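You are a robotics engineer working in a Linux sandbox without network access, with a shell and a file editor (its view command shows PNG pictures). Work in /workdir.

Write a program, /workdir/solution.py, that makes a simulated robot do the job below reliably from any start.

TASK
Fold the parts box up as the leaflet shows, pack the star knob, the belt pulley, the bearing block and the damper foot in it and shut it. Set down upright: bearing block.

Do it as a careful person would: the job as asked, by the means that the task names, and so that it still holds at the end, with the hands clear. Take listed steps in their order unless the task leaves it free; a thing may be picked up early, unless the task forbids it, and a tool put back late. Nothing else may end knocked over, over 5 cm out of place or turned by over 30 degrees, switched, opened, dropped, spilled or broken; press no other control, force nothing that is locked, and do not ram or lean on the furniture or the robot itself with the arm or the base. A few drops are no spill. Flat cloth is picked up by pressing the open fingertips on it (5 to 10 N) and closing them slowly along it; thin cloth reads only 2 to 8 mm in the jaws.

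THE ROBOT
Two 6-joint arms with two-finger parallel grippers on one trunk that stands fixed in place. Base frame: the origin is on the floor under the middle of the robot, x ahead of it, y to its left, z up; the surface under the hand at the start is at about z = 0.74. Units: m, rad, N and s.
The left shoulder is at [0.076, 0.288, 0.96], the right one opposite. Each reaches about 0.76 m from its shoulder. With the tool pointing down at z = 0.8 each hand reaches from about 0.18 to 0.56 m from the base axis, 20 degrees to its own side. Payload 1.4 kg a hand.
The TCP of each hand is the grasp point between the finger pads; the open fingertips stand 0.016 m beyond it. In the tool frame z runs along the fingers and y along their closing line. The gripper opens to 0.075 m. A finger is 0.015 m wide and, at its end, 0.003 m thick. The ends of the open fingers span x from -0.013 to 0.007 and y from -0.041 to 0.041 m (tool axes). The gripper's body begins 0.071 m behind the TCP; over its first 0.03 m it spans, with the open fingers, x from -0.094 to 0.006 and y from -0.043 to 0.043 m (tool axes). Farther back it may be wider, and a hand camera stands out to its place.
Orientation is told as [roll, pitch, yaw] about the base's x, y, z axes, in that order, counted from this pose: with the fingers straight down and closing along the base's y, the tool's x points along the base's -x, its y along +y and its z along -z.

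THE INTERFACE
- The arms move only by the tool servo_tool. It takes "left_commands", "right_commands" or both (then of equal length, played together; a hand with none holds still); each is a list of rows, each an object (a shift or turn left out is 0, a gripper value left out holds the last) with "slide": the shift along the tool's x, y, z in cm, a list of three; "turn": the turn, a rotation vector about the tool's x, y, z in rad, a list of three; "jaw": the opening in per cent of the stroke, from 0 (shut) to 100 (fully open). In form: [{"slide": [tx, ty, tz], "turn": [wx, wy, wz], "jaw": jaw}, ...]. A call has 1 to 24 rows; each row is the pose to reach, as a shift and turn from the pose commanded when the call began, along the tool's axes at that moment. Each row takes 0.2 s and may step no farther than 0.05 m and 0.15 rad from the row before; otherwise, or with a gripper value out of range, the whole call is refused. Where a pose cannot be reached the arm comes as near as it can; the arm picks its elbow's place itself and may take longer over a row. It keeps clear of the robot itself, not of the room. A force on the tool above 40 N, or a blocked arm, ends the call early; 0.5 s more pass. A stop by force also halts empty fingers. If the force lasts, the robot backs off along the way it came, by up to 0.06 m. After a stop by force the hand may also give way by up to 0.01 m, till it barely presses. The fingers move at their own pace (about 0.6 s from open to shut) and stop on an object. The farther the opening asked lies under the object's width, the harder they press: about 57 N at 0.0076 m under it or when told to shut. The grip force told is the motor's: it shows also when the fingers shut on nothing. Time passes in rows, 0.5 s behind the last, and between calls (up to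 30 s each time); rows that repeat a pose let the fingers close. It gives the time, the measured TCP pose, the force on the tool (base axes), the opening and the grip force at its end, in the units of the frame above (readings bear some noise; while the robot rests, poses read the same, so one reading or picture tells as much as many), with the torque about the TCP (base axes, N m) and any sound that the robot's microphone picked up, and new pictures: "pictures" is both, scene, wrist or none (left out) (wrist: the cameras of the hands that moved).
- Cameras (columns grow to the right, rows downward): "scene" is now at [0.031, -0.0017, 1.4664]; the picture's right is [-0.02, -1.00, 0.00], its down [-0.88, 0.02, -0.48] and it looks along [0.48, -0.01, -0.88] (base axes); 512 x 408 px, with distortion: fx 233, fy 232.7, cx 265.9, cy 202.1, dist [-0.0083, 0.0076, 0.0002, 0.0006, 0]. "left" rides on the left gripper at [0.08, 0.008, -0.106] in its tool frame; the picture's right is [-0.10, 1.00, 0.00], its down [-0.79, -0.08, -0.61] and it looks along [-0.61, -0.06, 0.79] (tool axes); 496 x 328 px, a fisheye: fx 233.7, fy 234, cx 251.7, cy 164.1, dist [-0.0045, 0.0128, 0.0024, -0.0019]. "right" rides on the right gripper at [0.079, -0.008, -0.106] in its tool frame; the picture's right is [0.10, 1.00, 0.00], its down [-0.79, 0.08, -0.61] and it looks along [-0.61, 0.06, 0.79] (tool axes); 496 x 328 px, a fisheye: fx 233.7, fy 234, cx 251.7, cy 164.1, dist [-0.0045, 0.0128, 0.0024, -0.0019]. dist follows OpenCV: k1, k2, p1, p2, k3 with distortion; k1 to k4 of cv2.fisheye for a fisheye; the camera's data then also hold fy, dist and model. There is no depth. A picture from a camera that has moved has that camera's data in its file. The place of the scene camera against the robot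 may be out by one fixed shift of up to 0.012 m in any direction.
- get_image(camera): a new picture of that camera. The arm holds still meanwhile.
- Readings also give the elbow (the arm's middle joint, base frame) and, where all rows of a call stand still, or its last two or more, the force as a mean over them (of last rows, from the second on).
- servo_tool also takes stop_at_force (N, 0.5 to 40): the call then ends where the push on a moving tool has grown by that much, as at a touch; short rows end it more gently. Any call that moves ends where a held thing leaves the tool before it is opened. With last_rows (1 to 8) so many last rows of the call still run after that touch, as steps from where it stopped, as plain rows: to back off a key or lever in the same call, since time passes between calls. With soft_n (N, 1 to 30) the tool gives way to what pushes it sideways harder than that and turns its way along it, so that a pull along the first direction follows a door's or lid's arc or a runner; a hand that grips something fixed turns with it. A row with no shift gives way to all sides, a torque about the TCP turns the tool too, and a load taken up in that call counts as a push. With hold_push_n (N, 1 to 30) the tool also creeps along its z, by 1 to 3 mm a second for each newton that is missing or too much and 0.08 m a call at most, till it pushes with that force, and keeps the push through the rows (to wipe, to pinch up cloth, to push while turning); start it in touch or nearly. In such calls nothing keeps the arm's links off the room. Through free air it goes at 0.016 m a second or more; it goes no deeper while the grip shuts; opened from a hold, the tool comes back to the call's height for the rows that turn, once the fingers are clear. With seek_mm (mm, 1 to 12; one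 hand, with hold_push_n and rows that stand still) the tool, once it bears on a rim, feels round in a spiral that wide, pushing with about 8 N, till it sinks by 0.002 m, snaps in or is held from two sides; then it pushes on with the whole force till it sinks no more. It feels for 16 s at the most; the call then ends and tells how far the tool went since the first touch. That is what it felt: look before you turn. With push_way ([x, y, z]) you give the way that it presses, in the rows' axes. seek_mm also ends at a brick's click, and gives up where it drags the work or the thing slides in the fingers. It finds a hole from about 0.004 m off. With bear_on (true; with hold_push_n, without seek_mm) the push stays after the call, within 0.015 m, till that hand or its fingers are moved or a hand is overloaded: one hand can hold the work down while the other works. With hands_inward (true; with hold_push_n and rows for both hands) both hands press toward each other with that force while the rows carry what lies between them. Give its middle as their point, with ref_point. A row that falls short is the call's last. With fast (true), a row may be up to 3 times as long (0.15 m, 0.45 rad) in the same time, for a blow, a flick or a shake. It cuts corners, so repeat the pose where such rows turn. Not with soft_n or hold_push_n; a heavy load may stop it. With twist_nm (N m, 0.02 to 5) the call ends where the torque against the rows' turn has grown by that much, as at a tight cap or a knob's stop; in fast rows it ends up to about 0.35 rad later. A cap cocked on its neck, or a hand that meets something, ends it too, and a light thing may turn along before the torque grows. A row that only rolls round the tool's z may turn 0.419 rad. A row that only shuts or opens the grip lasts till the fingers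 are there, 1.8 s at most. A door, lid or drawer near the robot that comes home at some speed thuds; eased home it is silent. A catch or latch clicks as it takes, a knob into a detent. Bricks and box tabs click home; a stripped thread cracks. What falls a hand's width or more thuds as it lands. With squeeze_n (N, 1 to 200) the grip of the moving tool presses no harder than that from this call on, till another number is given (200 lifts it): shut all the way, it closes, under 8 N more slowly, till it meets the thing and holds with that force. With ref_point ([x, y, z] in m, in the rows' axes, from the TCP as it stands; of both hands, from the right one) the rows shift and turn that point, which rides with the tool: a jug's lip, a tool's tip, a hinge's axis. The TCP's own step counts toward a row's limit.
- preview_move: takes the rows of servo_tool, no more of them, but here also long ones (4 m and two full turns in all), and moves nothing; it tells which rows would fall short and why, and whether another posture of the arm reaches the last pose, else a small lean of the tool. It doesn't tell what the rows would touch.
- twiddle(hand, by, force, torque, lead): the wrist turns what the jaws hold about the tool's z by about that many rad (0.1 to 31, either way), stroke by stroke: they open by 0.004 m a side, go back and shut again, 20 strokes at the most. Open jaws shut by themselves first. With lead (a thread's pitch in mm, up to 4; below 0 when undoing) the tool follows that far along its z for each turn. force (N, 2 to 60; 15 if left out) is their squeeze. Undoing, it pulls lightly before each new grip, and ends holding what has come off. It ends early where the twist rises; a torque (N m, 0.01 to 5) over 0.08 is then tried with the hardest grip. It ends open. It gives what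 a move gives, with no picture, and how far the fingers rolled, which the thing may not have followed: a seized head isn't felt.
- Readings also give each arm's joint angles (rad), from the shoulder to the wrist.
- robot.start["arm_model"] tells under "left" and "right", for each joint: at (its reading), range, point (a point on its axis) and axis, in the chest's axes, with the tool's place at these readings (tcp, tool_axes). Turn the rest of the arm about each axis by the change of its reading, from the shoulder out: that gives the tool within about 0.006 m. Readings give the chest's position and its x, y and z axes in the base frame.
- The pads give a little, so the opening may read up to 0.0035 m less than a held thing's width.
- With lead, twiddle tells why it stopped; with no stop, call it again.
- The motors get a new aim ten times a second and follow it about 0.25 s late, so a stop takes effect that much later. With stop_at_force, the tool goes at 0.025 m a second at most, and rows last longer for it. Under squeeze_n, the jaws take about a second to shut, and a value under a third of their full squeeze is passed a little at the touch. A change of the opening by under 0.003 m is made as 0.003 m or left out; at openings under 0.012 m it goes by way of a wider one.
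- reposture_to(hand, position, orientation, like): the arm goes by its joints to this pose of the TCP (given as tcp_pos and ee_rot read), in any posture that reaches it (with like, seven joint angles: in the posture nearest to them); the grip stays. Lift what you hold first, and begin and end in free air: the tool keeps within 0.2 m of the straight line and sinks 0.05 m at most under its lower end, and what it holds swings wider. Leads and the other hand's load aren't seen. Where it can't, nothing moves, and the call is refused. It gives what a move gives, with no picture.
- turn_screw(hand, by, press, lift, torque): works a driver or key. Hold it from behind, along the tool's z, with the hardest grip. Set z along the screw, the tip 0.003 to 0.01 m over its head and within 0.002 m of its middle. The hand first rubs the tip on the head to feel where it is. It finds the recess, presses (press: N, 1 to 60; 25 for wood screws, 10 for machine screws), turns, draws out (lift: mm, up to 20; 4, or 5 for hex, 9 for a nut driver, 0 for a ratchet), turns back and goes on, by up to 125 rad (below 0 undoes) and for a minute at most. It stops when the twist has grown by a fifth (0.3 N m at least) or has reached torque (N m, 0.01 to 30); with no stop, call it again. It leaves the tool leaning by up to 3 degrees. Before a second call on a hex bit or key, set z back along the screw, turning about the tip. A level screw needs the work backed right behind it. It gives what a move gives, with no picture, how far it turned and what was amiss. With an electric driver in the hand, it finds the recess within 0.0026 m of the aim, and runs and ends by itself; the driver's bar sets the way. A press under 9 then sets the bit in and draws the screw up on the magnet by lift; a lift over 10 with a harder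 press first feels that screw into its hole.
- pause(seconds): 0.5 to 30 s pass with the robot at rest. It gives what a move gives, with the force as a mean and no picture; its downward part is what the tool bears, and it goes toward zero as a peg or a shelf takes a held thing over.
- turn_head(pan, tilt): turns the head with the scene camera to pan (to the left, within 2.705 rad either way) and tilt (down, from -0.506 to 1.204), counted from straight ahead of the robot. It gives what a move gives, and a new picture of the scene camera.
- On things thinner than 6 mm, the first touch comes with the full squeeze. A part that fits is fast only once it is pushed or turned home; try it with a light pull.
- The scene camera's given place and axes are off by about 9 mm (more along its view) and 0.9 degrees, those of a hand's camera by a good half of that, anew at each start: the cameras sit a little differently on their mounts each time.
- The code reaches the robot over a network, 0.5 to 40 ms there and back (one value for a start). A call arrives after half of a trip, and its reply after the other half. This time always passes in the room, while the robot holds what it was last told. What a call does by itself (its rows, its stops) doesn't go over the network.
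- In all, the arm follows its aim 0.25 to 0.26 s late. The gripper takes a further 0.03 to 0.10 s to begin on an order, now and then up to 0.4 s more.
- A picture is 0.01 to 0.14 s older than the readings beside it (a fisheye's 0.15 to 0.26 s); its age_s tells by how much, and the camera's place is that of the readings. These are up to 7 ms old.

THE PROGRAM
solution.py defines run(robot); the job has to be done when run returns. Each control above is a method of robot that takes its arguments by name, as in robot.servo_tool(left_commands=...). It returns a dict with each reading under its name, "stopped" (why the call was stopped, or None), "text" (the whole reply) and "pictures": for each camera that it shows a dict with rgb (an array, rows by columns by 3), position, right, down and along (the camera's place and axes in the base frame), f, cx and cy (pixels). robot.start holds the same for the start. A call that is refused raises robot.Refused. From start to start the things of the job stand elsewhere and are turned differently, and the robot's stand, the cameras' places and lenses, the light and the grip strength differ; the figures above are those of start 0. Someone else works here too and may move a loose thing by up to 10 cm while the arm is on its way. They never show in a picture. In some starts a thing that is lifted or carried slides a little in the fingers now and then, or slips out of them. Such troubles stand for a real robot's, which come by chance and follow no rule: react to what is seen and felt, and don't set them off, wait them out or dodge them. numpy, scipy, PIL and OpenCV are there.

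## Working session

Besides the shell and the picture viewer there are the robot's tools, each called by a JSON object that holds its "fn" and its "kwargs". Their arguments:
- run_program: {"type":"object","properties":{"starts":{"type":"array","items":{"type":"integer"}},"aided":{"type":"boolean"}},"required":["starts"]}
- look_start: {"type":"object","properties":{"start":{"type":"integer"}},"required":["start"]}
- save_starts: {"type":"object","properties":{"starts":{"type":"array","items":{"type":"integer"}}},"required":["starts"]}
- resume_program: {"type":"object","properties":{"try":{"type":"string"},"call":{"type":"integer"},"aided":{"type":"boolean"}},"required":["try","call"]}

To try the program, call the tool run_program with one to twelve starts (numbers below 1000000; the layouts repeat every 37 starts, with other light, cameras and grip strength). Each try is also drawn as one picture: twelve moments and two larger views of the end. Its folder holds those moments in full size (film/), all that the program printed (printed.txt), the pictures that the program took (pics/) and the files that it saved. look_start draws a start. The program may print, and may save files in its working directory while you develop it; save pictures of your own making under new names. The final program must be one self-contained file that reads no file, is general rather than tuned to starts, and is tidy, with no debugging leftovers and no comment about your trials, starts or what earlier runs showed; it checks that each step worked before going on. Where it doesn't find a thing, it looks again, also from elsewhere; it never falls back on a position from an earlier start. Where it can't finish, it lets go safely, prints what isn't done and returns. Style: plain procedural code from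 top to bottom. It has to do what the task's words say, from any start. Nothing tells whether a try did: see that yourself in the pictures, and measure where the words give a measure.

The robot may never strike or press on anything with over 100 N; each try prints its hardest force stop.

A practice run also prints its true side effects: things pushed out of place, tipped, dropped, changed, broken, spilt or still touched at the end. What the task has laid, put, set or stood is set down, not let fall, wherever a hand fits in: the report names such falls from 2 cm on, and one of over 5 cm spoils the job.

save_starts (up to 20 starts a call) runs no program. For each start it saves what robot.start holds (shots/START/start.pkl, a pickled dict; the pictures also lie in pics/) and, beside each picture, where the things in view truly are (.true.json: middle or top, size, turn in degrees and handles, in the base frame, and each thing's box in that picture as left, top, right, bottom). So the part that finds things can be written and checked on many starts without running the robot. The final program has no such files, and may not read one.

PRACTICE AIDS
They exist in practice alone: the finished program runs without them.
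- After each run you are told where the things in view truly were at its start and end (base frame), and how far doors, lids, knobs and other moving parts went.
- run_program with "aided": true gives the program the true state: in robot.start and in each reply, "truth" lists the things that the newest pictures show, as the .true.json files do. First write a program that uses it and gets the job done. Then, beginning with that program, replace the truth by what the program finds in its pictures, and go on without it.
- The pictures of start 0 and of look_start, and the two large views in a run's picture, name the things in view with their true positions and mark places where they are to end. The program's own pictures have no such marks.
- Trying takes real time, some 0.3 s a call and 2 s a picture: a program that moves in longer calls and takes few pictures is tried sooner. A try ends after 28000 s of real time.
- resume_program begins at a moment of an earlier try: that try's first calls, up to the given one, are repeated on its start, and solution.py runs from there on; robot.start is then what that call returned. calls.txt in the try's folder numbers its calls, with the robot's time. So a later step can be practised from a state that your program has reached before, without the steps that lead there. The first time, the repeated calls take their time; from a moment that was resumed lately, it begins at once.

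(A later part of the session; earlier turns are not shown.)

```bash
cd /workdir; cat src/10_motion.py; cat src/90_dev.py
```

```text
import numpy as np
import cv2
from scipy.ndimage import gaussian_filter1d
from scipy.optimize import least_squares
from scipy.spatial.transform import Rotation as Rot

SIDE = {'left': 1, 'right': -1}
OTHER = {'left': 'right', 'right': 'left'}
TABLE = 740.0
DOWN = np.diag([-1.0, 1.0, -1.0])
LIMITS = np.array([[-2.583, 3.019], [-1.535, 2.059], [0.035, 3.054], [-1.535, 1.535], [0.035, 3.106], [-2.059, 2.059]])
STIFFNESS = np.array([270.0, 330, 280, 20, 22, 10])
FRICTION = np.radians([0.05, 0.2, 0.12, 0.25, 0.29, 0.29])
S = {}


class Trouble(Exception):
    """A step could not be brought about."""


# ---------------------------------------------------------------- geometry

def vec(*a):
    return np.array(a, float)


def norm(v):
    return np.linalg.norm(v, axis=-1)


def unit(v):
    return np.asarray(v, float) / norm(v)[..., None]


def sin(a):
    return np.sin(np.radians(a))


def cos(a):
    return np.cos(np.radians(a))


def wrap(a):
    return (a + 180) % 360 - 180


def rx(a):
    return np.array([[1, 0, 0], [0, cos(a), -sin(a)], [0, sin(a), cos(a)]])


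def ry(a):
    return np.array([[cos(a), 0, sin(a)], [0, 1, 0], [-sin(a), 0, cos(a)]])


def rz(a):
    return np.array([[cos(a), -sin(a), 0], [sin(a), cos(a), 0], [0, 0, 1]])


def turn(v):
    return cv2.Rodrigues(np.asarray(v, float))[0]


def turn_of(R):
    return Rot.from_matrix(R).as_rotvec()


# ---------------------------------------------------------------- arms

def pose_for(hand, q):
    """Tool pose for joint angles (rad)."""
    s, d = SIDE[hand], np.degrees(q)
    base, pitch = rz(-s * d[0]), d[1] + d[2] + d[3]
    wrist = vec(20, 0, 0) + ry(d[1]) @ vec(0, 0, 264) + ry(d[1] + d[2]) @ vec(-60, 0, 245) + ry(pitch) @ vec(0, 0, 74)
    R = base @ ry(pitch) @ rx(s * (90 - d[4])) @ rz(-s * d[5])
    return vec(60, 300 * s, 960) + base @ wrist + R @ vec(44, 0, 166.3), R


def joints_for(hand, p, R):
    """Joint angles for a tool pose, and their least distance from a limit (below 0: out of reach)."""
    s = SIDE[hand]
    w = p - R @ vec(44, 0, 166.3) - vec(60, 300 * s, 960)
    az = np.arctan2(w[1], w[0])
    L = rz(-np.degrees(az)) @ R
    z = L[:, 2]
    ph = np.arctan2(z[0], z[2]) % (2 * np.pi)
    a, b = np.hypot(w[0], w[1]) - 20 - 74 * np.sin(ph), w[2] - 74 * np.cos(ph)
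    l1, l2, d = 264, np.hypot(245, 60), np.hypot(a, b)
    e = np.arccos(np.clip((d * d - l1 * l1 - l2 * l2) / (2 * l1 * l2), -1, 1))
    q2 = np.arctan2(a, b) - np.arctan2(l2 * np.sin(e), l1 + l2 * np.cos(e))
    q3 = e + np.arctan2(60, 245)
    x0 = vec(np.cos(ph), 0, -np.sin(ph))
    q = vec(-s * az, q2, q3, ph - q2 - q3, np.arccos(np.clip(-s * z[1], -1, 1)), s * np.arctan2(L[:, 1] @ x0, L[:, 0] @ x0))
    return q, min((q - LIMITS[:, 0]).min(), (LIMITS[:, 1] - q).min(), (l1 + l2 - d) / 100)


def true_pose(hand, q, cal):
    """Where the tool really is when the motors read q; cal holds joint offsets and a shift of the arm's foot."""
    p, R = pose_for(hand, q + np.radians(cal[:6]))
    return p + cal[6:9], R


def motor_joints(hand, p, R):
    """What the motors have to read so that the tool really is at p, R, and the least distance from a limit."""
    cal = S['cal'][hand]
    q, room = joints_for(hand, p - cal[6:9], R)
    q = q - np.radians(cal[:6])
    return q, min((q - LIMITS[:, 0]).min(), (LIMITS[:, 1] - q).min(), room + 0.05)


def give(hand, q, load):
    """How far the soft joints yield when the tool exerts a load (force in N, torque about the TCP in N mm)."""
    if not load.any():
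        return np.zeros(6)
    p, R = pose_for(hand, q)
    moved = [pose_for(hand, q + step) for step in np.eye(6) * 1e-4]
    return vec(*[np.r_[a - p, (A @ R.T)[[2, 0, 1], [1, 2, 0]]] @ load for a, A in moved]) * 10 / STIFFNESS


def call(name, **args):
    reply = getattr(S['robot'], name)(**args)
    if 'left_tcp_pos' in reply:
        S['read'] = reply
    S['reply'] = reply
    return reply


def read_pose(hand):
    r = S['read']
    return vec(*r[hand + '_tcp_pos']) * 1000, Rot.from_euler('xyz', r[hand + '_ee_rot']).as_matrix() @ DOWN


def read_joints(hand):
    return joints_for(hand, *read_pose(hand))[0]


def where(hand):
    return true_pose(hand, read_joints(hand), S['cal'][hand])


def aim(hand):
    return true_pose(hand, S['aim'][hand], S['cal'][hand])


def gap(hand):
    return S['read'][hand + '_finger_gap'] * 1000


def force(hand):
    return vec(*S['read'][hand + '_wrist_force'])


def rest_at(hand, q):
    S['aim'][hand], S['sent'][hand], S['load'][hand], S['trim'][hand] = q, pose_for(hand, q), np.zeros(6), np.zeros(6)


def begin(robot):
    S.clear()
    S.update(robot=robot, reply=robot.start, read=robot.start, views=[], touches=[])
    S.update({key: {} for key in ('aim', 'sent', 'load', 'trim', 'lag', 'jaw', 'cal', 'tips')})
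    for hand in SIDE:
        rest_at(hand, read_joints(hand))
        S['jaw'][hand], S['cal'][hand], S['tips'][hand], S['lag'][hand] = gap(hand), np.zeros(15), [], np.zeros(6)


def jump(hand, p, R):
    """Go through free air to a pose, by the joints."""
    q = motor_joints(hand, p, R)[0]
    p, R = pose_for(hand, q)
    call('reposture_to', hand=hand, position=(p / 1000).tolist(), orientation=Rot.from_matrix(R @ DOWN).as_euler('xyz').tolist())
    rest_at(hand, q)


def command(hand, p, R, opening, load):
    """The pose to send so that the tool, in spite of friction and softness, is at p, R and exerts the load."""
    q = motor_joints(hand, p, R)[0]
    S['lag'][hand] = np.clip(S['lag'][hand] + q - S['aim'][hand], -FRICTION, FRICTION)
    S['aim'][hand], S['jaw'][hand], S['load'][hand] = q, opening, load
    return (*pose_for(hand, q + give(hand, q, load) + S['lag'][hand] + S['trim'][hand]), opening)


def move(left=None, right=None, step=30, **options):
    """Play lists of poses (position, rotation, opening, load; None: unchanged); pose i of both lists is reached together."""
    ways = {h: w for h, w in (('left', left), ('right', right)) if w}
    rows = {h: [] for h in ways}
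    last = {h: (*aim(h), S['jaw'][h], S['load'][h]) for h in ways}
    for i in range(max(len(w) for w in ways.values())):
        goal = {h: [old if new is None else new for new, old in zip(w[min(i, len(w) - 1)], last[h])] for h, w in ways.items()}
        n = 1
        for h in ways:
            (p0, R0, _, f0), (p1, R1, _, f1) = last[h], goal[h]
            far, angle, load = norm(p1 - p0), norm(turn_of(R0.T @ R1)), norm(f1[:3] - f0[:3])
            n = max(n, int(np.ceil(max(far / step, (far + 5 * load) / 42, (angle + 0.015 * load) / 0.125) - 1e-3)))
        for h in ways:
            (p0, R0, j0, f0), (p1, R1, j1, f1) = last[h], goal[h]
            w = turn_of(R0.T @ R1)
            rows[h] += [(p0 + (p1 - p0) * t, R0 @ turn(w * t), j0 + (j1 - j0) * t, f0 + (f1 - f0) * t) for t in np.arange(1, n + 1) / n]
        last = goal
    for first in range(0, len(next(iter(rows.values()))), 24):
        args = dict(options)
        for h in ways:
            p0, R0 = S['sent'][h]
            part = [command(h, *row) for row in rows[h][first:first + 24]]
            args[h + '_commands'] = [{'slide': (R0.T @ (p - p0) / 10).tolist(), 'turn': turn_of(R0.T @ R).tolist(),
                                      'jaw': float(np.clip(j / 0.75, 0, 100))} for p, R, j in part]
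            S['sent'][h] = part[-1][:2]
        reply = call('servo_tool', **args)
        halted = [h for h in ways if reply['stopped'] or h + ' hand out of reach' in reply['text']]
        for h in halted:
            rest_at(h, read_joints(h))
        if halted:
            return False
    return True


def go(hand, *way, **options):
    return move(**{hand: list(way)}, **options)


def settle(*hands, **options):
    """In free air: take out what the joints still lack of their aim."""
    for hand in hands:
        S['trim'][hand] = np.clip(S['trim'][hand] + S['aim'][hand] - read_joints(hand), -0.015, 0.015)
    return move(**{hand: [STAY] for hand in hands}, **options)


STAY = (None, None, None, None)


# ---- dev only
import pickle
np.set_printoptions(precision=1, suppress=True, linewidth=170)
SHORT={'parts box '+k:v for k,v in {'right side':'RS','left side':'LS','right front ear':'RFE','left front ear':'LFE','right back ear':'RBE','left back ear':'LBE','front wall':'FW','wall top':'WT','inner wall':'IW','back wall':'BW','lid':'LID','lid flap':'FL','left lid wing':'LW','right lid wing':'RW'}.items()}
def T():
    return {t['name']:t for t in S['reply'].get('truth',[])}
def tbox():
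    b=T()['parts box']; a=np.radians(b['yaw'])
    ys=[(np.arctan2(t['axis'][1],t['axis'][0])-a+np.pi/4)%(np.pi/2)-np.pi/4 for n,t in T().items() if SHORT.get(n) in('RS','LS','FW','BW')]
    return vec(b['centre'][0]*1000,b['centre'][1]*1000,np.degrees(a+(np.mean(ys) if ys else 0)))+S.get('err',0)
def ts():
    t=T(); b=t.get('parts box')
    s=f"[{b['centre'][0]*1000:.0f} {b['centre'][1]*1000:.0f} {b['yaw']:.0f}"+(f" z{b['centre'][2]*1000:.0f} t{b['tilt']}" if b['tilt'] else '')+'] ' if b else ''
    return s+' '.join(f"{v}{t[k]['now']:.0f}" for k,v in SHORT.items() if k in t and abs(t[k]['now'])>0.4)
def hs(h):
    p,R=where(h); a,A=aim(h); B=rz(S['places'][-1][2])
    return f"{h[0]} e{B.T@(p-a)} F{np.round(B.T@force(h)).astype(int)} g{gap(h):.0f}"
def log(tag,*hands):
    snd=[f'{k}:{v}' for k,v in S['reply'].items() if 'sound' in k or 'hear' in k]
    i=S['reply'].get('text','').find('out of reach')
    if i>=0: snd.append('SHORT:'+S['reply']['text'][i-11:i]+S['reply']['text'][i+48:i+125])
    print(tag,*[hs(h) for h in hands],ts(),*snd,'STOP:'+S['reply']['stopped'][:90] if S['reply'].get('stopped') else '')
REC=[]
def rec(cam,tag=''):
    r=S['reply']; p=r['pictures'][cam]
    REC.append(dict(cam=cam,tag=tag,pic={k:v for k,v in p.items() if k not in('light','free')},read={k:v for k,v in S['read'].items() if k not in('pictures','text','truth')},truth=T(),cal=dict(S['cal']),box=S['places'][-1].copy()))
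def dump():
    pickle.dump(REC,open('rec.pkl','wb'))
def dev_begin(robot,n):
    begin(robot)
    S['cal'],S['err']=pickle.load(open(f'/workdir/v/cal{n}.pkl','rb'))
    if 'parts box' not in T(): call('get_image',camera='scene')
    S['places']=[tbox()]
def P(pt,R,f=(0,0,16),jaw=None,push=(0,0,0)):
    c,B=box_frame(S['places'][-1]); R=B@R@DOWN; F=B@vec(*push)
    return (c+B@vec(*pt)-R@vec(*f),R,jaw,np.r_[F,np.cross(R@vec(*f),F)])
def tip(h,f=(0,0,16)):
    c,B=box_frame(S['places'][-1]); p,R=where(h)
    return B.T@(p+R@vec(*f)-c)
def park(h):
    go(h,(vec(250,400*SIDE[h],970),DOWN,None,np.zeros(6)))
def lean(toward,by,yaw):
    return rz(toward)@ry(by)@rz(yaw-toward)
def dev_start(robot,n,cal=None):
    dev_begin(robot,n)
    for h in SIDE: jump(h,*where(h))
def look():
    call('get_image',camera='scene'); S['places']=[tbox()]
def ang(n):
    t=T().get('parts box '+n); return t['now'] if t else None
def finger_points(opening, which):
    h,u,v=[a.ravel() for a in np.meshgrid(np.arange(0,72,1.5),np.linspace(0,1,8),[0,1])]
    return np.vstack([np.stack([6-u*(13+h),s*(opening/2+v*(2.6+0.27*h)),16-h],1) for s in which])
def within(name,pts,slack=0):
    o=np.array(PANELS[name][3],float)
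    if name=='inner': o=o[[0,1,10,11]]
    way=unit(np.roll(o,-1,0)-o); d=pts[:,None,:2]-o
    return (way[:,0]*d[...,1]-way[:,1]*d[...,0]>-slack).all(1)
def against(name,folds,spot,R,opening=0,finger=0,push=0,off=0):
    Rp,t=frames(folds)[name]; f=vec(0,finger*opening/2,16)
    pts=(finger_points(opening,[finger] if finger else [-1,1])-f)@(R@DOWN).T@Rp+vec(*spot,0)
    depth=pts[within(name,pts),2].max()
    return P(t+Rp@vec(*spot,-depth-off),R,f,opening,Rp[:,2]*push)
def corner(R,y=0):
    return min(((6,y,16),(-7,y,16)),key=lambda f:(R@DOWN@f)[2])
def via(h,pose):
    p,R=aim(h); go(h,(vec(*p[:2],max(p[2],860)),None,None,np.zeros(6)))
    jump(h,*pose[:2])
def swung(pose,about,Q,shift=(0,0,0),push=None):
    c,B=box_frame(S['places'][-1]); o=c+B@vec(*about); W=B@Q@B.T
    return (o+W@(pose[0]-o)+B@vec(*shift),W@pose[1],None,pose[3] if push is None else np.r_[B@vec(*push),0,0,0])
_move=move
def move(*a,**k):
    ok=_move(*a,**k)
    if not ok and not S.get('lax') and 'stop_at_force' not in k:
        log('HALT'); raise Trouble('halt')
    return ok
_call=call
def call(name,**a):
    r=_call(name,**a)
    for l in r.get('text','').splitlines():
        if any(w in l.lower() for w in ('click','sound','heard','thud','micro')): print('  SOUND',l[:120])
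    return r
def grip(name,folds,spot,heading,flip,opening=None,off=0,cock=0):
    Rp,t=frames(folds)[name]; z=vec(cos(heading),sin(heading),0); y=vec(0,0,flip)
    return P(t+Rp@vec(*spot,1.5+off),Rp@np.stack([np.cross(y,z),y,z],1)@rx(cock)@DOWN,(0,0,0),opening)
```

```bash
cd /workdir; cat src/20_vision.py; cat src/30_calib.py
```

```text
# ---------------------------------------------------------------- the box
# Box frame: origin on the table under the middle of the floor, X to the box's right, Y toward the lid.

def make_panels():
    """name: (parent, point on the hinge, way the panel runs from it, outline starting and ending at the hinge)."""
    panels = {
        'floor': (None, (0, 0), (0, 1), [(-86.5, -71.6), (86.5, -71.6), (86.5, 71.6), (-86.5, 71.6)]),
        'front': ('floor', (0, -71.6), (0, -1), [(-86.8, -71.6), (-86.8, -114.7), (86.8, -114.7), (86.8, -71.6)]),
        'rim': ('front', (0, -114.7), (0, -1), [(-83, -114.7), (-83, -121.5), (83, -121.5), (83, -114.7)]),
        'inner': ('rim', (0, -121.5), (0, -1), [(-83, -121.5), (-82, -162), (-66, -162), (-64, -165), (-32, -165), (-30, -162),
                                                (30, -162), (32, -165), (64, -165), (66, -162), (82, -162), (83, -121.5)]),
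        'back': ('floor', (0, 71.6), (0, 1), [(86.5, 71.6), (86.5, 114.8), (-86.5, 114.8), (-86.5, 71.6)]),
        'lid': ('back', (0, 114.8), (0, 1), [(81.7, 114.8), (81.7, 247.1), (-81.7, 247.1), (-81.7, 114.8)]),
        'flap': ('lid', (0, 247.1), (0, 1), [(77, 247.1), (65.5, 282), (-65.5, 282), (-77, 247.1)]),
    }
    right = {
        'side': ('floor', (86.5, 0), (1, 0), [(86.5, -68.2), (129.5, -68.2), (129.5, 68.2), (86.5, 68.2)]),
        'front ear': ('side', (108, -68.2), (0, -1), [(90.3, -68.2), (90.3, -123.5), (118, -123.5), (127.5, -104), (127.5, -68.2)]),
        'back ear': ('side', (108, 68.2), (0, 1), [(127.5, 68.2), (127.5, 100), (118, 118), (90.3, 118), (90.3, 68.2)]),
        'wing': ('lid', (81.7, 180), (1, 0), [(81.7, 122), (94, 127), (106, 141), (116.5, 160), (116.5, 226), (81.7, 241)]),
    }
    for word, s in (('right ', 1), ('left ', -1)):
        for name, (parent, at, way, outline) in right.items():
            panels[word + name] = (word + parent if parent == 'side' else parent, (s * at[0], at[1]), (s * way[0], way[1]),
                                   [(s * x, y) for x, y in outline][::s])
    return panels


PANELS = make_panels()
UP = vec(0, 0, 1)


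def frames(folds):
    """Per panel the turn and shift that take points of the flat blank to their folded place."""
    out = {}
    for name, (parent, at, way, _) in PANELS.items():
        R, t = out.get(parent, (np.eye(3), np.zeros(3)))
        own, pivot = turn(np.cross(vec(*way, 0), UP) * np.radians(folds.get(name, 0))), vec(*at, 1.5)
        out[name] = R @ own, t + R @ (pivot - own @ pivot)
    return out


def make_marks():
    """Short pieces of the dark lines on the blank: (panel, kind, middle, direction, half length)."""
    lines = []
    for name, (parent, at, way, outline) in PANELS.items():
        hinges = [(vec(*p[1]), vec(*p[2])) for p in PANELS.values() if p[0] == name]
        if parent:
            a, b = vec(*outline[0], 3), vec(*outline[-1], 3)
            if name not in ('rim', 'inner'):
                lines.append((name, 'crease', a + unit(b - a) * 6, b - unit(b - a) * 6))
            for a, b in zip(np.array(outline[:-1]), np.array(outline[1:])):
                if norm(b - a) > 12 and not any(abs((a - h) @ w) + abs((b - h) @ w) < 0.1 for h, w in hinges):
                    lines.append((name, 'edge', vec(*a, 1.5), vec(*b, 1.5)))
    for s in (1, -1):
        lines.append(('floor', 'slot', vec(33 * s, -64.6, 2.2), vec(64 * s, -64.6, 2.2)))
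    marks = []
    for name, kind, a, b in lines:
        n = max(1, round(norm(b - a) / 16))
        marks += [(name, kind, a + (b - a) * (i + 0.5) / n, unit(b - a), norm(b - a) / n / 2) for i in range(n)]
    return [np.array(column) for column in zip(*marks)]


MARKS = make_marks()


def hidden(points, eye, placed):
    """Which points lie behind some panel, seen from the eye."""
    out = np.zeros(len(points), bool)
    for name, (R, t) in placed.items():
        a, e = (points - t) @ R, (eye - t) @ R
        outline = np.array(PANELS[name][3], float)
        way = unit(np.roll(outline, -1, 0) - outline)
        if name == 'inner':
            outline, way = outline[[0, 1, 10, 11]], unit(outline[[1, 10, 11, 0]] - outline[[0, 1, 10, 11]])
        for face in (0.0, 3.0):
            share = (face - a[:, 2]) / (e[2] - a[:, 2] + 1e-9)
            hit = (a + (e - a) * share[:, None])[:, None, :2] - outline
            within = (way[:, 0] * hit[..., 1] - way[:, 1] * hit[..., 0] > -1).all(1)
            out |= within & (share * norm(e - a) > 5) & (share < 1)
    return out


def visible_marks(folds, eye, skip=()):
    """The marks to be expected from the eye: their numbers, middles and directions."""
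    placed = frames(folds)
    names, kinds, middle, way, _ = MARKS
    R, t = np.array([placed[n][0] for n in names]), np.array([placed[n][1] for n in names])
    m, d, up = np.einsum('nij,nj->ni', R, middle) + t, np.einsum('nij,nj->ni', R, way), R[:, :, 2]
    look = unit(eye - m)
    flat = np.array([abs(folds.get(n, 0)) < 12 for n in names])
    good = np.where(kinds == 'edge', (np.cross(d, up) * look).sum(1) > 0.22, flat & ((up * look).sum(1) > 0.3))
    good &= ~hidden(m, eye, placed) & ~np.isin(names, list(skip)) & (abs((d * look).sum(1)) < 0.93)
    return np.nonzero(good)[0], m[good], d[good]


# ---------------------------------------------------------------- cameras

def camera_of(pic):
    return pic['position'] * 1000, np.stack([pic['right'], pic['down'], pic['along']], 1)


def project(pic, cam, points):
    q = (points - cam[0]) @ cam[1]
    x, y, z, k = q[..., 0], q[..., 1], q[..., 2], pic['dist']
    if pic['model'] == 'fisheye':
        r = np.hypot(x, y) + 1e-9
        t = np.arctan2(r, z)
        t2 = np.minimum(t * t, 2.5)
        d = t * (1 + t2 * (k[0] + t2 * (k[1] + t2 * (k[2] + t2 * k[3])))) / r
        a, b = x * d, y * d
    else:
        x, y = x / np.maximum(z, 1), y / np.maximum(z, 1)
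        r2 = np.minimum(x * x + y * y, 4)
        d = 1 + r2 * (k[0] + r2 * (k[1] + r2 * k[4]))
        a = x * d + 2 * k[2] * x * y + k[3] * (r2 + 2 * x * x)
        b = y * d + k[2] * (r2 + 2 * y * y) + 2 * k[3] * x * y
    return np.stack([pic['f'] * a + pic['cx'], pic['fy'] * b + pic['cy']], -1)


def sample(image, uv, how=cv2.INTER_LINEAR):
    flat = uv.reshape(uv.shape[0], -1, 2).astype(np.float32)
    return cv2.remap(image, flat[..., 0], flat[..., 1], how).reshape(uv.shape[:-1] + image.shape[2:])


def prepare(pic):
    """Add the log brightness and a mask of what may be card or table (not gripper, robot or lens rim)."""
    if 'light' not in pic:
        rgb = pic['rgb'].astype(np.float32)
        soft = cv2.GaussianBlur(rgb, (0, 0), 0.8)
        level = np.percentile(soft[..., 0], 75)
        warm = (soft[..., 0] - soft[..., 2] > 0.16 * soft[..., 0]) & (soft[..., 0] > 0.3 * level)
        warm = cv2.morphologyEx(warm.astype(np.uint8), cv2.MORPH_CLOSE, cv2.getStructuringElement(cv2.MORPH_ELLIPSE, (9, 9)))
        pic['light'] = np.log(np.maximum(rgb.mean(2), 0.25 * level))
        pic['free'] = cv2.erode(warm, np.ones((3, 3), np.uint8), borderValue=0)
    return pic


def find_marks(pic, cam, folds, reach, skip=()):
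    """Search across each expected mark, up to reach mm, for a dark line. Gives numbers, picture points and normals."""
    ids, m, d = visible_marks(folds, cam[0], skip)
    centre = project(pic, cam, m)
    inside = sample(pic['free'], centre[None], cv2.INTER_NEAREST)[0] > 0 if len(ids) else np.zeros(0, bool)
    ids, m, d, centre = ids[inside], m[inside], d[inside], centre[inside]
    if not len(ids):
        return ids, centre, centre, 0
    along = project(pic, cam, m[:, None] + d[:, None] * (MARKS[4][ids, None] * np.linspace(-0.9, 0.9, 11))[..., None])
    normal = unit((along[:, -1] - along[:, 0])[:, ::-1] * [-1, 1])
    pixel = np.clip(pic['f'] / norm(m - cam[0]), 0.55, 2.0)
    steps = np.arange(-2 * reach - 12, 2 * reach + 13) / 2
    uv = along[:, None] + steps[None, :, None, None] * (normal * pixel[:, None])[:, None, None]
    profile = sample(pic['light'], uv).mean(2)
    free = cv2.erode(sample(pic['free'], uv, cv2.INTER_NEAREST).min(2), np.ones((1, 13), np.uint8))
    ridge = gaussian_filter1d(profile, 3.0, axis=1, order=2, mode='nearest') * 9
    crease = (MARKS[1][ids] == 'crease')[:, None]
    slope = abs(gaussian_filter1d(profile, 3.0, axis=1, order=1, mode='nearest')) * 3
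    worth = np.where(crease, np.minimum(ridge, 0.07 - ridge), ridge - 0.012) - 0.4 * slope
    peak = (ridge > np.roll(ridge, 1, 1)) & (ridge >= np.roll(ridge, -1, 1)) & (free > 0) & (abs(steps) <= reach)
    worth = np.where(peak, worth * np.exp(-0.5 * (steps / reach) ** 2), 0)
    i, j = np.arange(len(ids)), np.clip(worth.argmax(1), 1, len(steps) - 2)
    a, b, c = ridge[i, j - 1], ridge[i, j], ridge[i, j + 1]
    offset = steps[j] + 0.25 * (a - c) / np.minimum(a - 2 * b + c, -1e-9)
    good = worth[i, j] > 0.004
    return ids[good], (centre + normal * (offset * pixel)[:, None])[good], normal[good], len(ids)


def mark_places(folds, ids):
    placed, out = frames(folds), np.zeros((len(ids), 3))
    for name in set(MARKS[0][ids]):
        own = MARKS[0][ids] == name
        out[own] = MARKS[2][ids[own]] @ placed[name][0].T + placed[name][1]
    return out


def top_view_ridges(pic, cam, xs, ys):
    """The picture laid onto the card's plane: second derivatives of the brightness (xx, xy, yy) and where they are valid."""
    X, Y = np.meshgrid(xs, ys)
    uv = project(pic, cam, np.stack([X, Y, 0 * X + 2.5], -1))
    light = cv2.GaussianBlur(sample(pic['light'], uv), (0, 0), 1.0)
    free = cv2.erode(sample(pic['free'], uv, cv2.INTER_NEAREST), np.ones((5, 5), np.uint8))
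    return [cv2.Sobel(light, cv2.CV_32F, i, 2 - i) * free / 4 for i in (2, 1, 0)], free


def shift_search(pic, cam, folds, spread):
    """A camera place, within spread mm and a few degrees of cam, from which the flat marks lie on dark lines."""
    ids, m, d = visible_marks(folds, cam[0])
    low = m[:, 2] < 4
    ids, m, d = ids[low], m[low], d[low]
    n, best = int(spread / 2), (-1, cam)
    xs, ys = np.arange(-140 - 2 * n, 141 + 2 * n, 2.0), np.arange(-170 - 2 * n, 291 + 2 * n, 2.0)
    templates = np.zeros((2, 231, 141), np.float32)
    for mid, way, half in zip(m, d, MARKS[4][ids]):
        if abs(way[:2]).max() > 0.99:
            a, b = [tuple(np.round((mid[:2] + way[:2] * half * s + [140, 170]) / 2).astype(int)) for s in (1, -1)]
            cv2.line(templates[int(abs(way[0]) > 0.5)], a, b, 1, 1)
    templates = [cv2.GaussianBlur(t, (0, 0), 1.2) for t in templates]
    for yaw in np.arange(-4, 5) * spread / 25:
        for scale in 1 + np.arange(-2, 3) * spread / 1500:
            tried = rz(yaw) @ cam[0] * [1, 1, scale], rz(yaw) @ cam[1]
            (xx, _, yy), _ = top_view_ridges(pic, tried, xs, ys)
            ridges = cv2.blur(xx, (1, 7)), cv2.blur(yy, (7, 1))
            score = sum(cv2.matchTemplate(np.clip(r, -0.004, 0.016), t, cv2.TM_CCORR) for r, t in zip(ridges, templates))
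            row, column = np.unravel_index(score.argmax(), score.shape)
            if score.max() > best[0]:
                best = score.max(), (tried[0] - vec(column - n, row - n, 0) * 2, tried[1])
    return best[1]


def fit_view(pic, cam, folds, reach, slack, loose=(), skip=()):
    """Fit the camera's place in the box frame, and the loose folds, to the dark lines in a picture.

    slack is how far (mm, degrees) cam may be off. Gives a dict with the camera, the folds and how well they are known.
    """
    prepare(pic)
    pivot = cam[0] + cam[1][:, 2] * 150
    scale = vec(*[slack[0]] * 3, *[slack[1]] * 3, *[10] * len(loose))

    def unpack(x):
        R = turn(np.radians(x[3:6]))
        return (pivot + R @ (cam[0] - pivot) + x[:3], R @ cam[1]), {**folds, **{n: folds.get(n, 0) + a for n, a in zip(loose, x[6:])}}

    x = np.zeros(len(scale))
    for far in [r for r in (12, 10, 8, 6, 5, 4, 3, 3, 2) if r <= reach]:
        ids, uv, normal, expected = find_marks(pic, *unpack(x), far, skip)
        if len(ids) < 6:
            return {'cam': cam, 'folds': folds, 'count': 0, 'share': 0, 'seen': {}}
        noise = max(1, far / 3) * np.hypot(0.25, 0.35 * pic['f'] / norm(mark_places(folds, ids) - cam[0]))
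        fixed = mark_places(folds, ids)

        def misses(x):
            c, f = unpack(x)
            return ((project(pic, c, mark_places(f, ids) if loose else fixed) - uv) * normal).sum(1) / noise

        for _ in range(4):
            e = misses(x)
            J = np.stack([(misses(x + step) - e) / 0.01 for step in np.eye(len(x)) * 0.01], 1)
            w = 1 / (1 + e * e / 2)
            info = J.T @ (J * w[:, None])
            x = x - np.linalg.solve(info + np.diag(scale ** -2), J.T @ (w * e) + x / scale ** 2)
    agree = abs(misses(x)) < 2
    c, f = unpack(x)
    cov = np.linalg.inv(info + np.diag((scale * 10) ** -2))
    return {'cam': c, 'folds': f, 'pivot': pivot + x[:3], 'cov': cov[:6, :6], 'count': int(agree.sum()), 'share': agree.sum() / expected,
            'seen': {n: int((MARKS[0][ids[agree]] == n).sum()) for n in PANELS}}


# ---------------------------------------------------------------- calibration
# Per arm: six joint offsets (degrees), the shift of its foot, and the shift and turn of its camera.

CAL_SPREAD = vec(1.0, 1.5, 1.5, 3, 2.5, 2.5, 3, 2, 1, 8, 4, 12, 0.4, 0.4, 0.4)


def box_frame(box):
    return vec(box[0], box[1], TABLE), rz(box[2])


def mounted(mount, cal):
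    return mount[0] + cal[9:12], turn(np.radians(cal[12:15])) @ mount[1]


def expected_camera(view, cal, box):
    """The place of a hand's camera in the box frame."""
    (p, R), (m, M), (c, B) = true_pose(view['hand'], view['q'], cal), mounted(view['mount'], cal), box_frame(box)
    return B.T @ (p + R @ m - c), B.T @ R @ M


def view_of(hand, pic):
    (p, R), (c, C) = read_pose(hand), camera_of(pic)
    return {'hand': hand, 'pic': pic, 'q': joints_for(hand, p, R)[0], 'mount': (R.T @ (c - p), R.T @ C), 'gap': gap(hand)}


def tip_points(opening):
    return np.array([[TIP[0], s * (opening / 2 + TIP[1]), TIP[2]] for s in (-1, 1)])


TIP = (6.0, 2.6, 16.0)


def note_fingertips(view):
    """Find the two open fingertips in a hand's picture; they tell where its camera sits."""
    pic, found = view['pic'], []
    for u, v in project(pic, view['mount'], tip_points(view['gap'])):
        x0, y0 = int(u) - 32, int(v) - 30
        patch = cv2.resize(pic['rgb'][y0:y0 + 70, x0:x0 + 64, 0].astype(np.float32), None, fx=4, fy=4, interpolation=cv2.INTER_CUBIC)
        dark, bright = np.percentile(patch, [2, 70])
        labels = cv2.connectedComponents((patch < (dark + bright) / 2).astype(np.uint8))[1]
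        lowest = labels[-1][labels[-1] > 0]
        if bright < 2 * dark or not len(lowest):
            return
        rows, columns = np.nonzero(labels == np.bincount(lowest).argmax())
        end = (rows > rows.min() + 4) & (rows < rows.min() + 16)
        if rows.min() < 8 or not 20 < end.sum() < 350 or np.ptp(columns[end]) > 40:
            return
        found.append([x0 + (columns[end].mean() + 0.5) / 4 - 0.5, y0 + (rows.min() + 0.5) / 4 - 0.5])
    S['tips'][view['hand']].append((view, np.array(found)))


def view_misses(view, cal, box):
    """How far a fitted camera lies from the expected one, in units of what it may."""
    (p, R), fit = expected_camera(view, cal, box), view['fit']
    D = R @ fit['cam'][1].T
    shift = p + D @ (fit['pivot'] - fit['cam'][0]) - fit['pivot']
    return view['weight'] @ np.r_[shift, np.degrees(cv2.Rodrigues(D)[0].ravel())]


def keep_view(view):
    """File a fitted view under the box's present place."""
    cov = view['fit']['cov'] + np.diag(vec(0.8, 0.8, 0.6, 0.25, 0.25, 0.25) ** 2)
    view['weight'], view['place'] = np.linalg.inv(np.linalg.cholesky(cov)), len(S['places']) - 1
    S['views'].append(view)


def calibrate():
    """Fit both arms' errors and the box's places to all views, fingertips and touches."""
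    def unpack(x):
        return {'left': x[:15], 'right': x[15:30]}, x[30:].reshape(-1, 3)

    def terms():
        own = {'left': np.arange(15), 'right': np.arange(15, 30)}
        for view in S['views']:
            yield np.r_[own[view['hand']], 30 + 3 * view['place'] + np.arange(3)], lambda y, v=view: view_misses(v, y[:15], y[15:])
        for hand in SIDE:
            for view, uv in S['tips'][hand][-8:]:
                yield own[hand], lambda y, v=view, uv=uv: (project(v['pic'], mounted(v['mount'], y), tip_points(v['gap'])) - uv).ravel() / 1.2
        for hand, q, corners, height in S['touches']:
            def low(y, hand=hand, q=q, corners=corners, height=height):
                p, R = true_pose(hand, q, y)
                return vec((p[2] + (corners @ R[2]).min() - height) / 0.7)
            yield own[hand], low

    x = np.r_[S['cal']['left'], S['cal']['right'], np.ravel(S['places'])]
    centre = np.r_[np.zeros(30), x[30:]]
    spread = np.r_[CAL_SPREAD, CAL_SPREAD, [30, 30, 10] * len(S['places'])]
    for rounds in range(6):
        H, g = np.diag(spread ** -2.0), (x - centre) / spread ** 2
        for ids, misses in terms():
            e = misses(x[ids])
            J = np.stack([(misses(x[ids] + step) - e) / 0.01 for step in np.eye(len(ids)) * 0.01], 1)
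            w = 1 / (1 + (e @ e) / len(e) / (4 if rounds > 1 else 100))
            H[np.ix_(ids, ids)] += w * J.T @ J
            g[ids] += w * J.T @ e
        change = np.linalg.solve(H, g)
        x = x - change
        if rounds > 1 and abs(change).max() < 0.1:
            break
    S['cal'], places = unpack(x)
    S['places'] = list(places)
```

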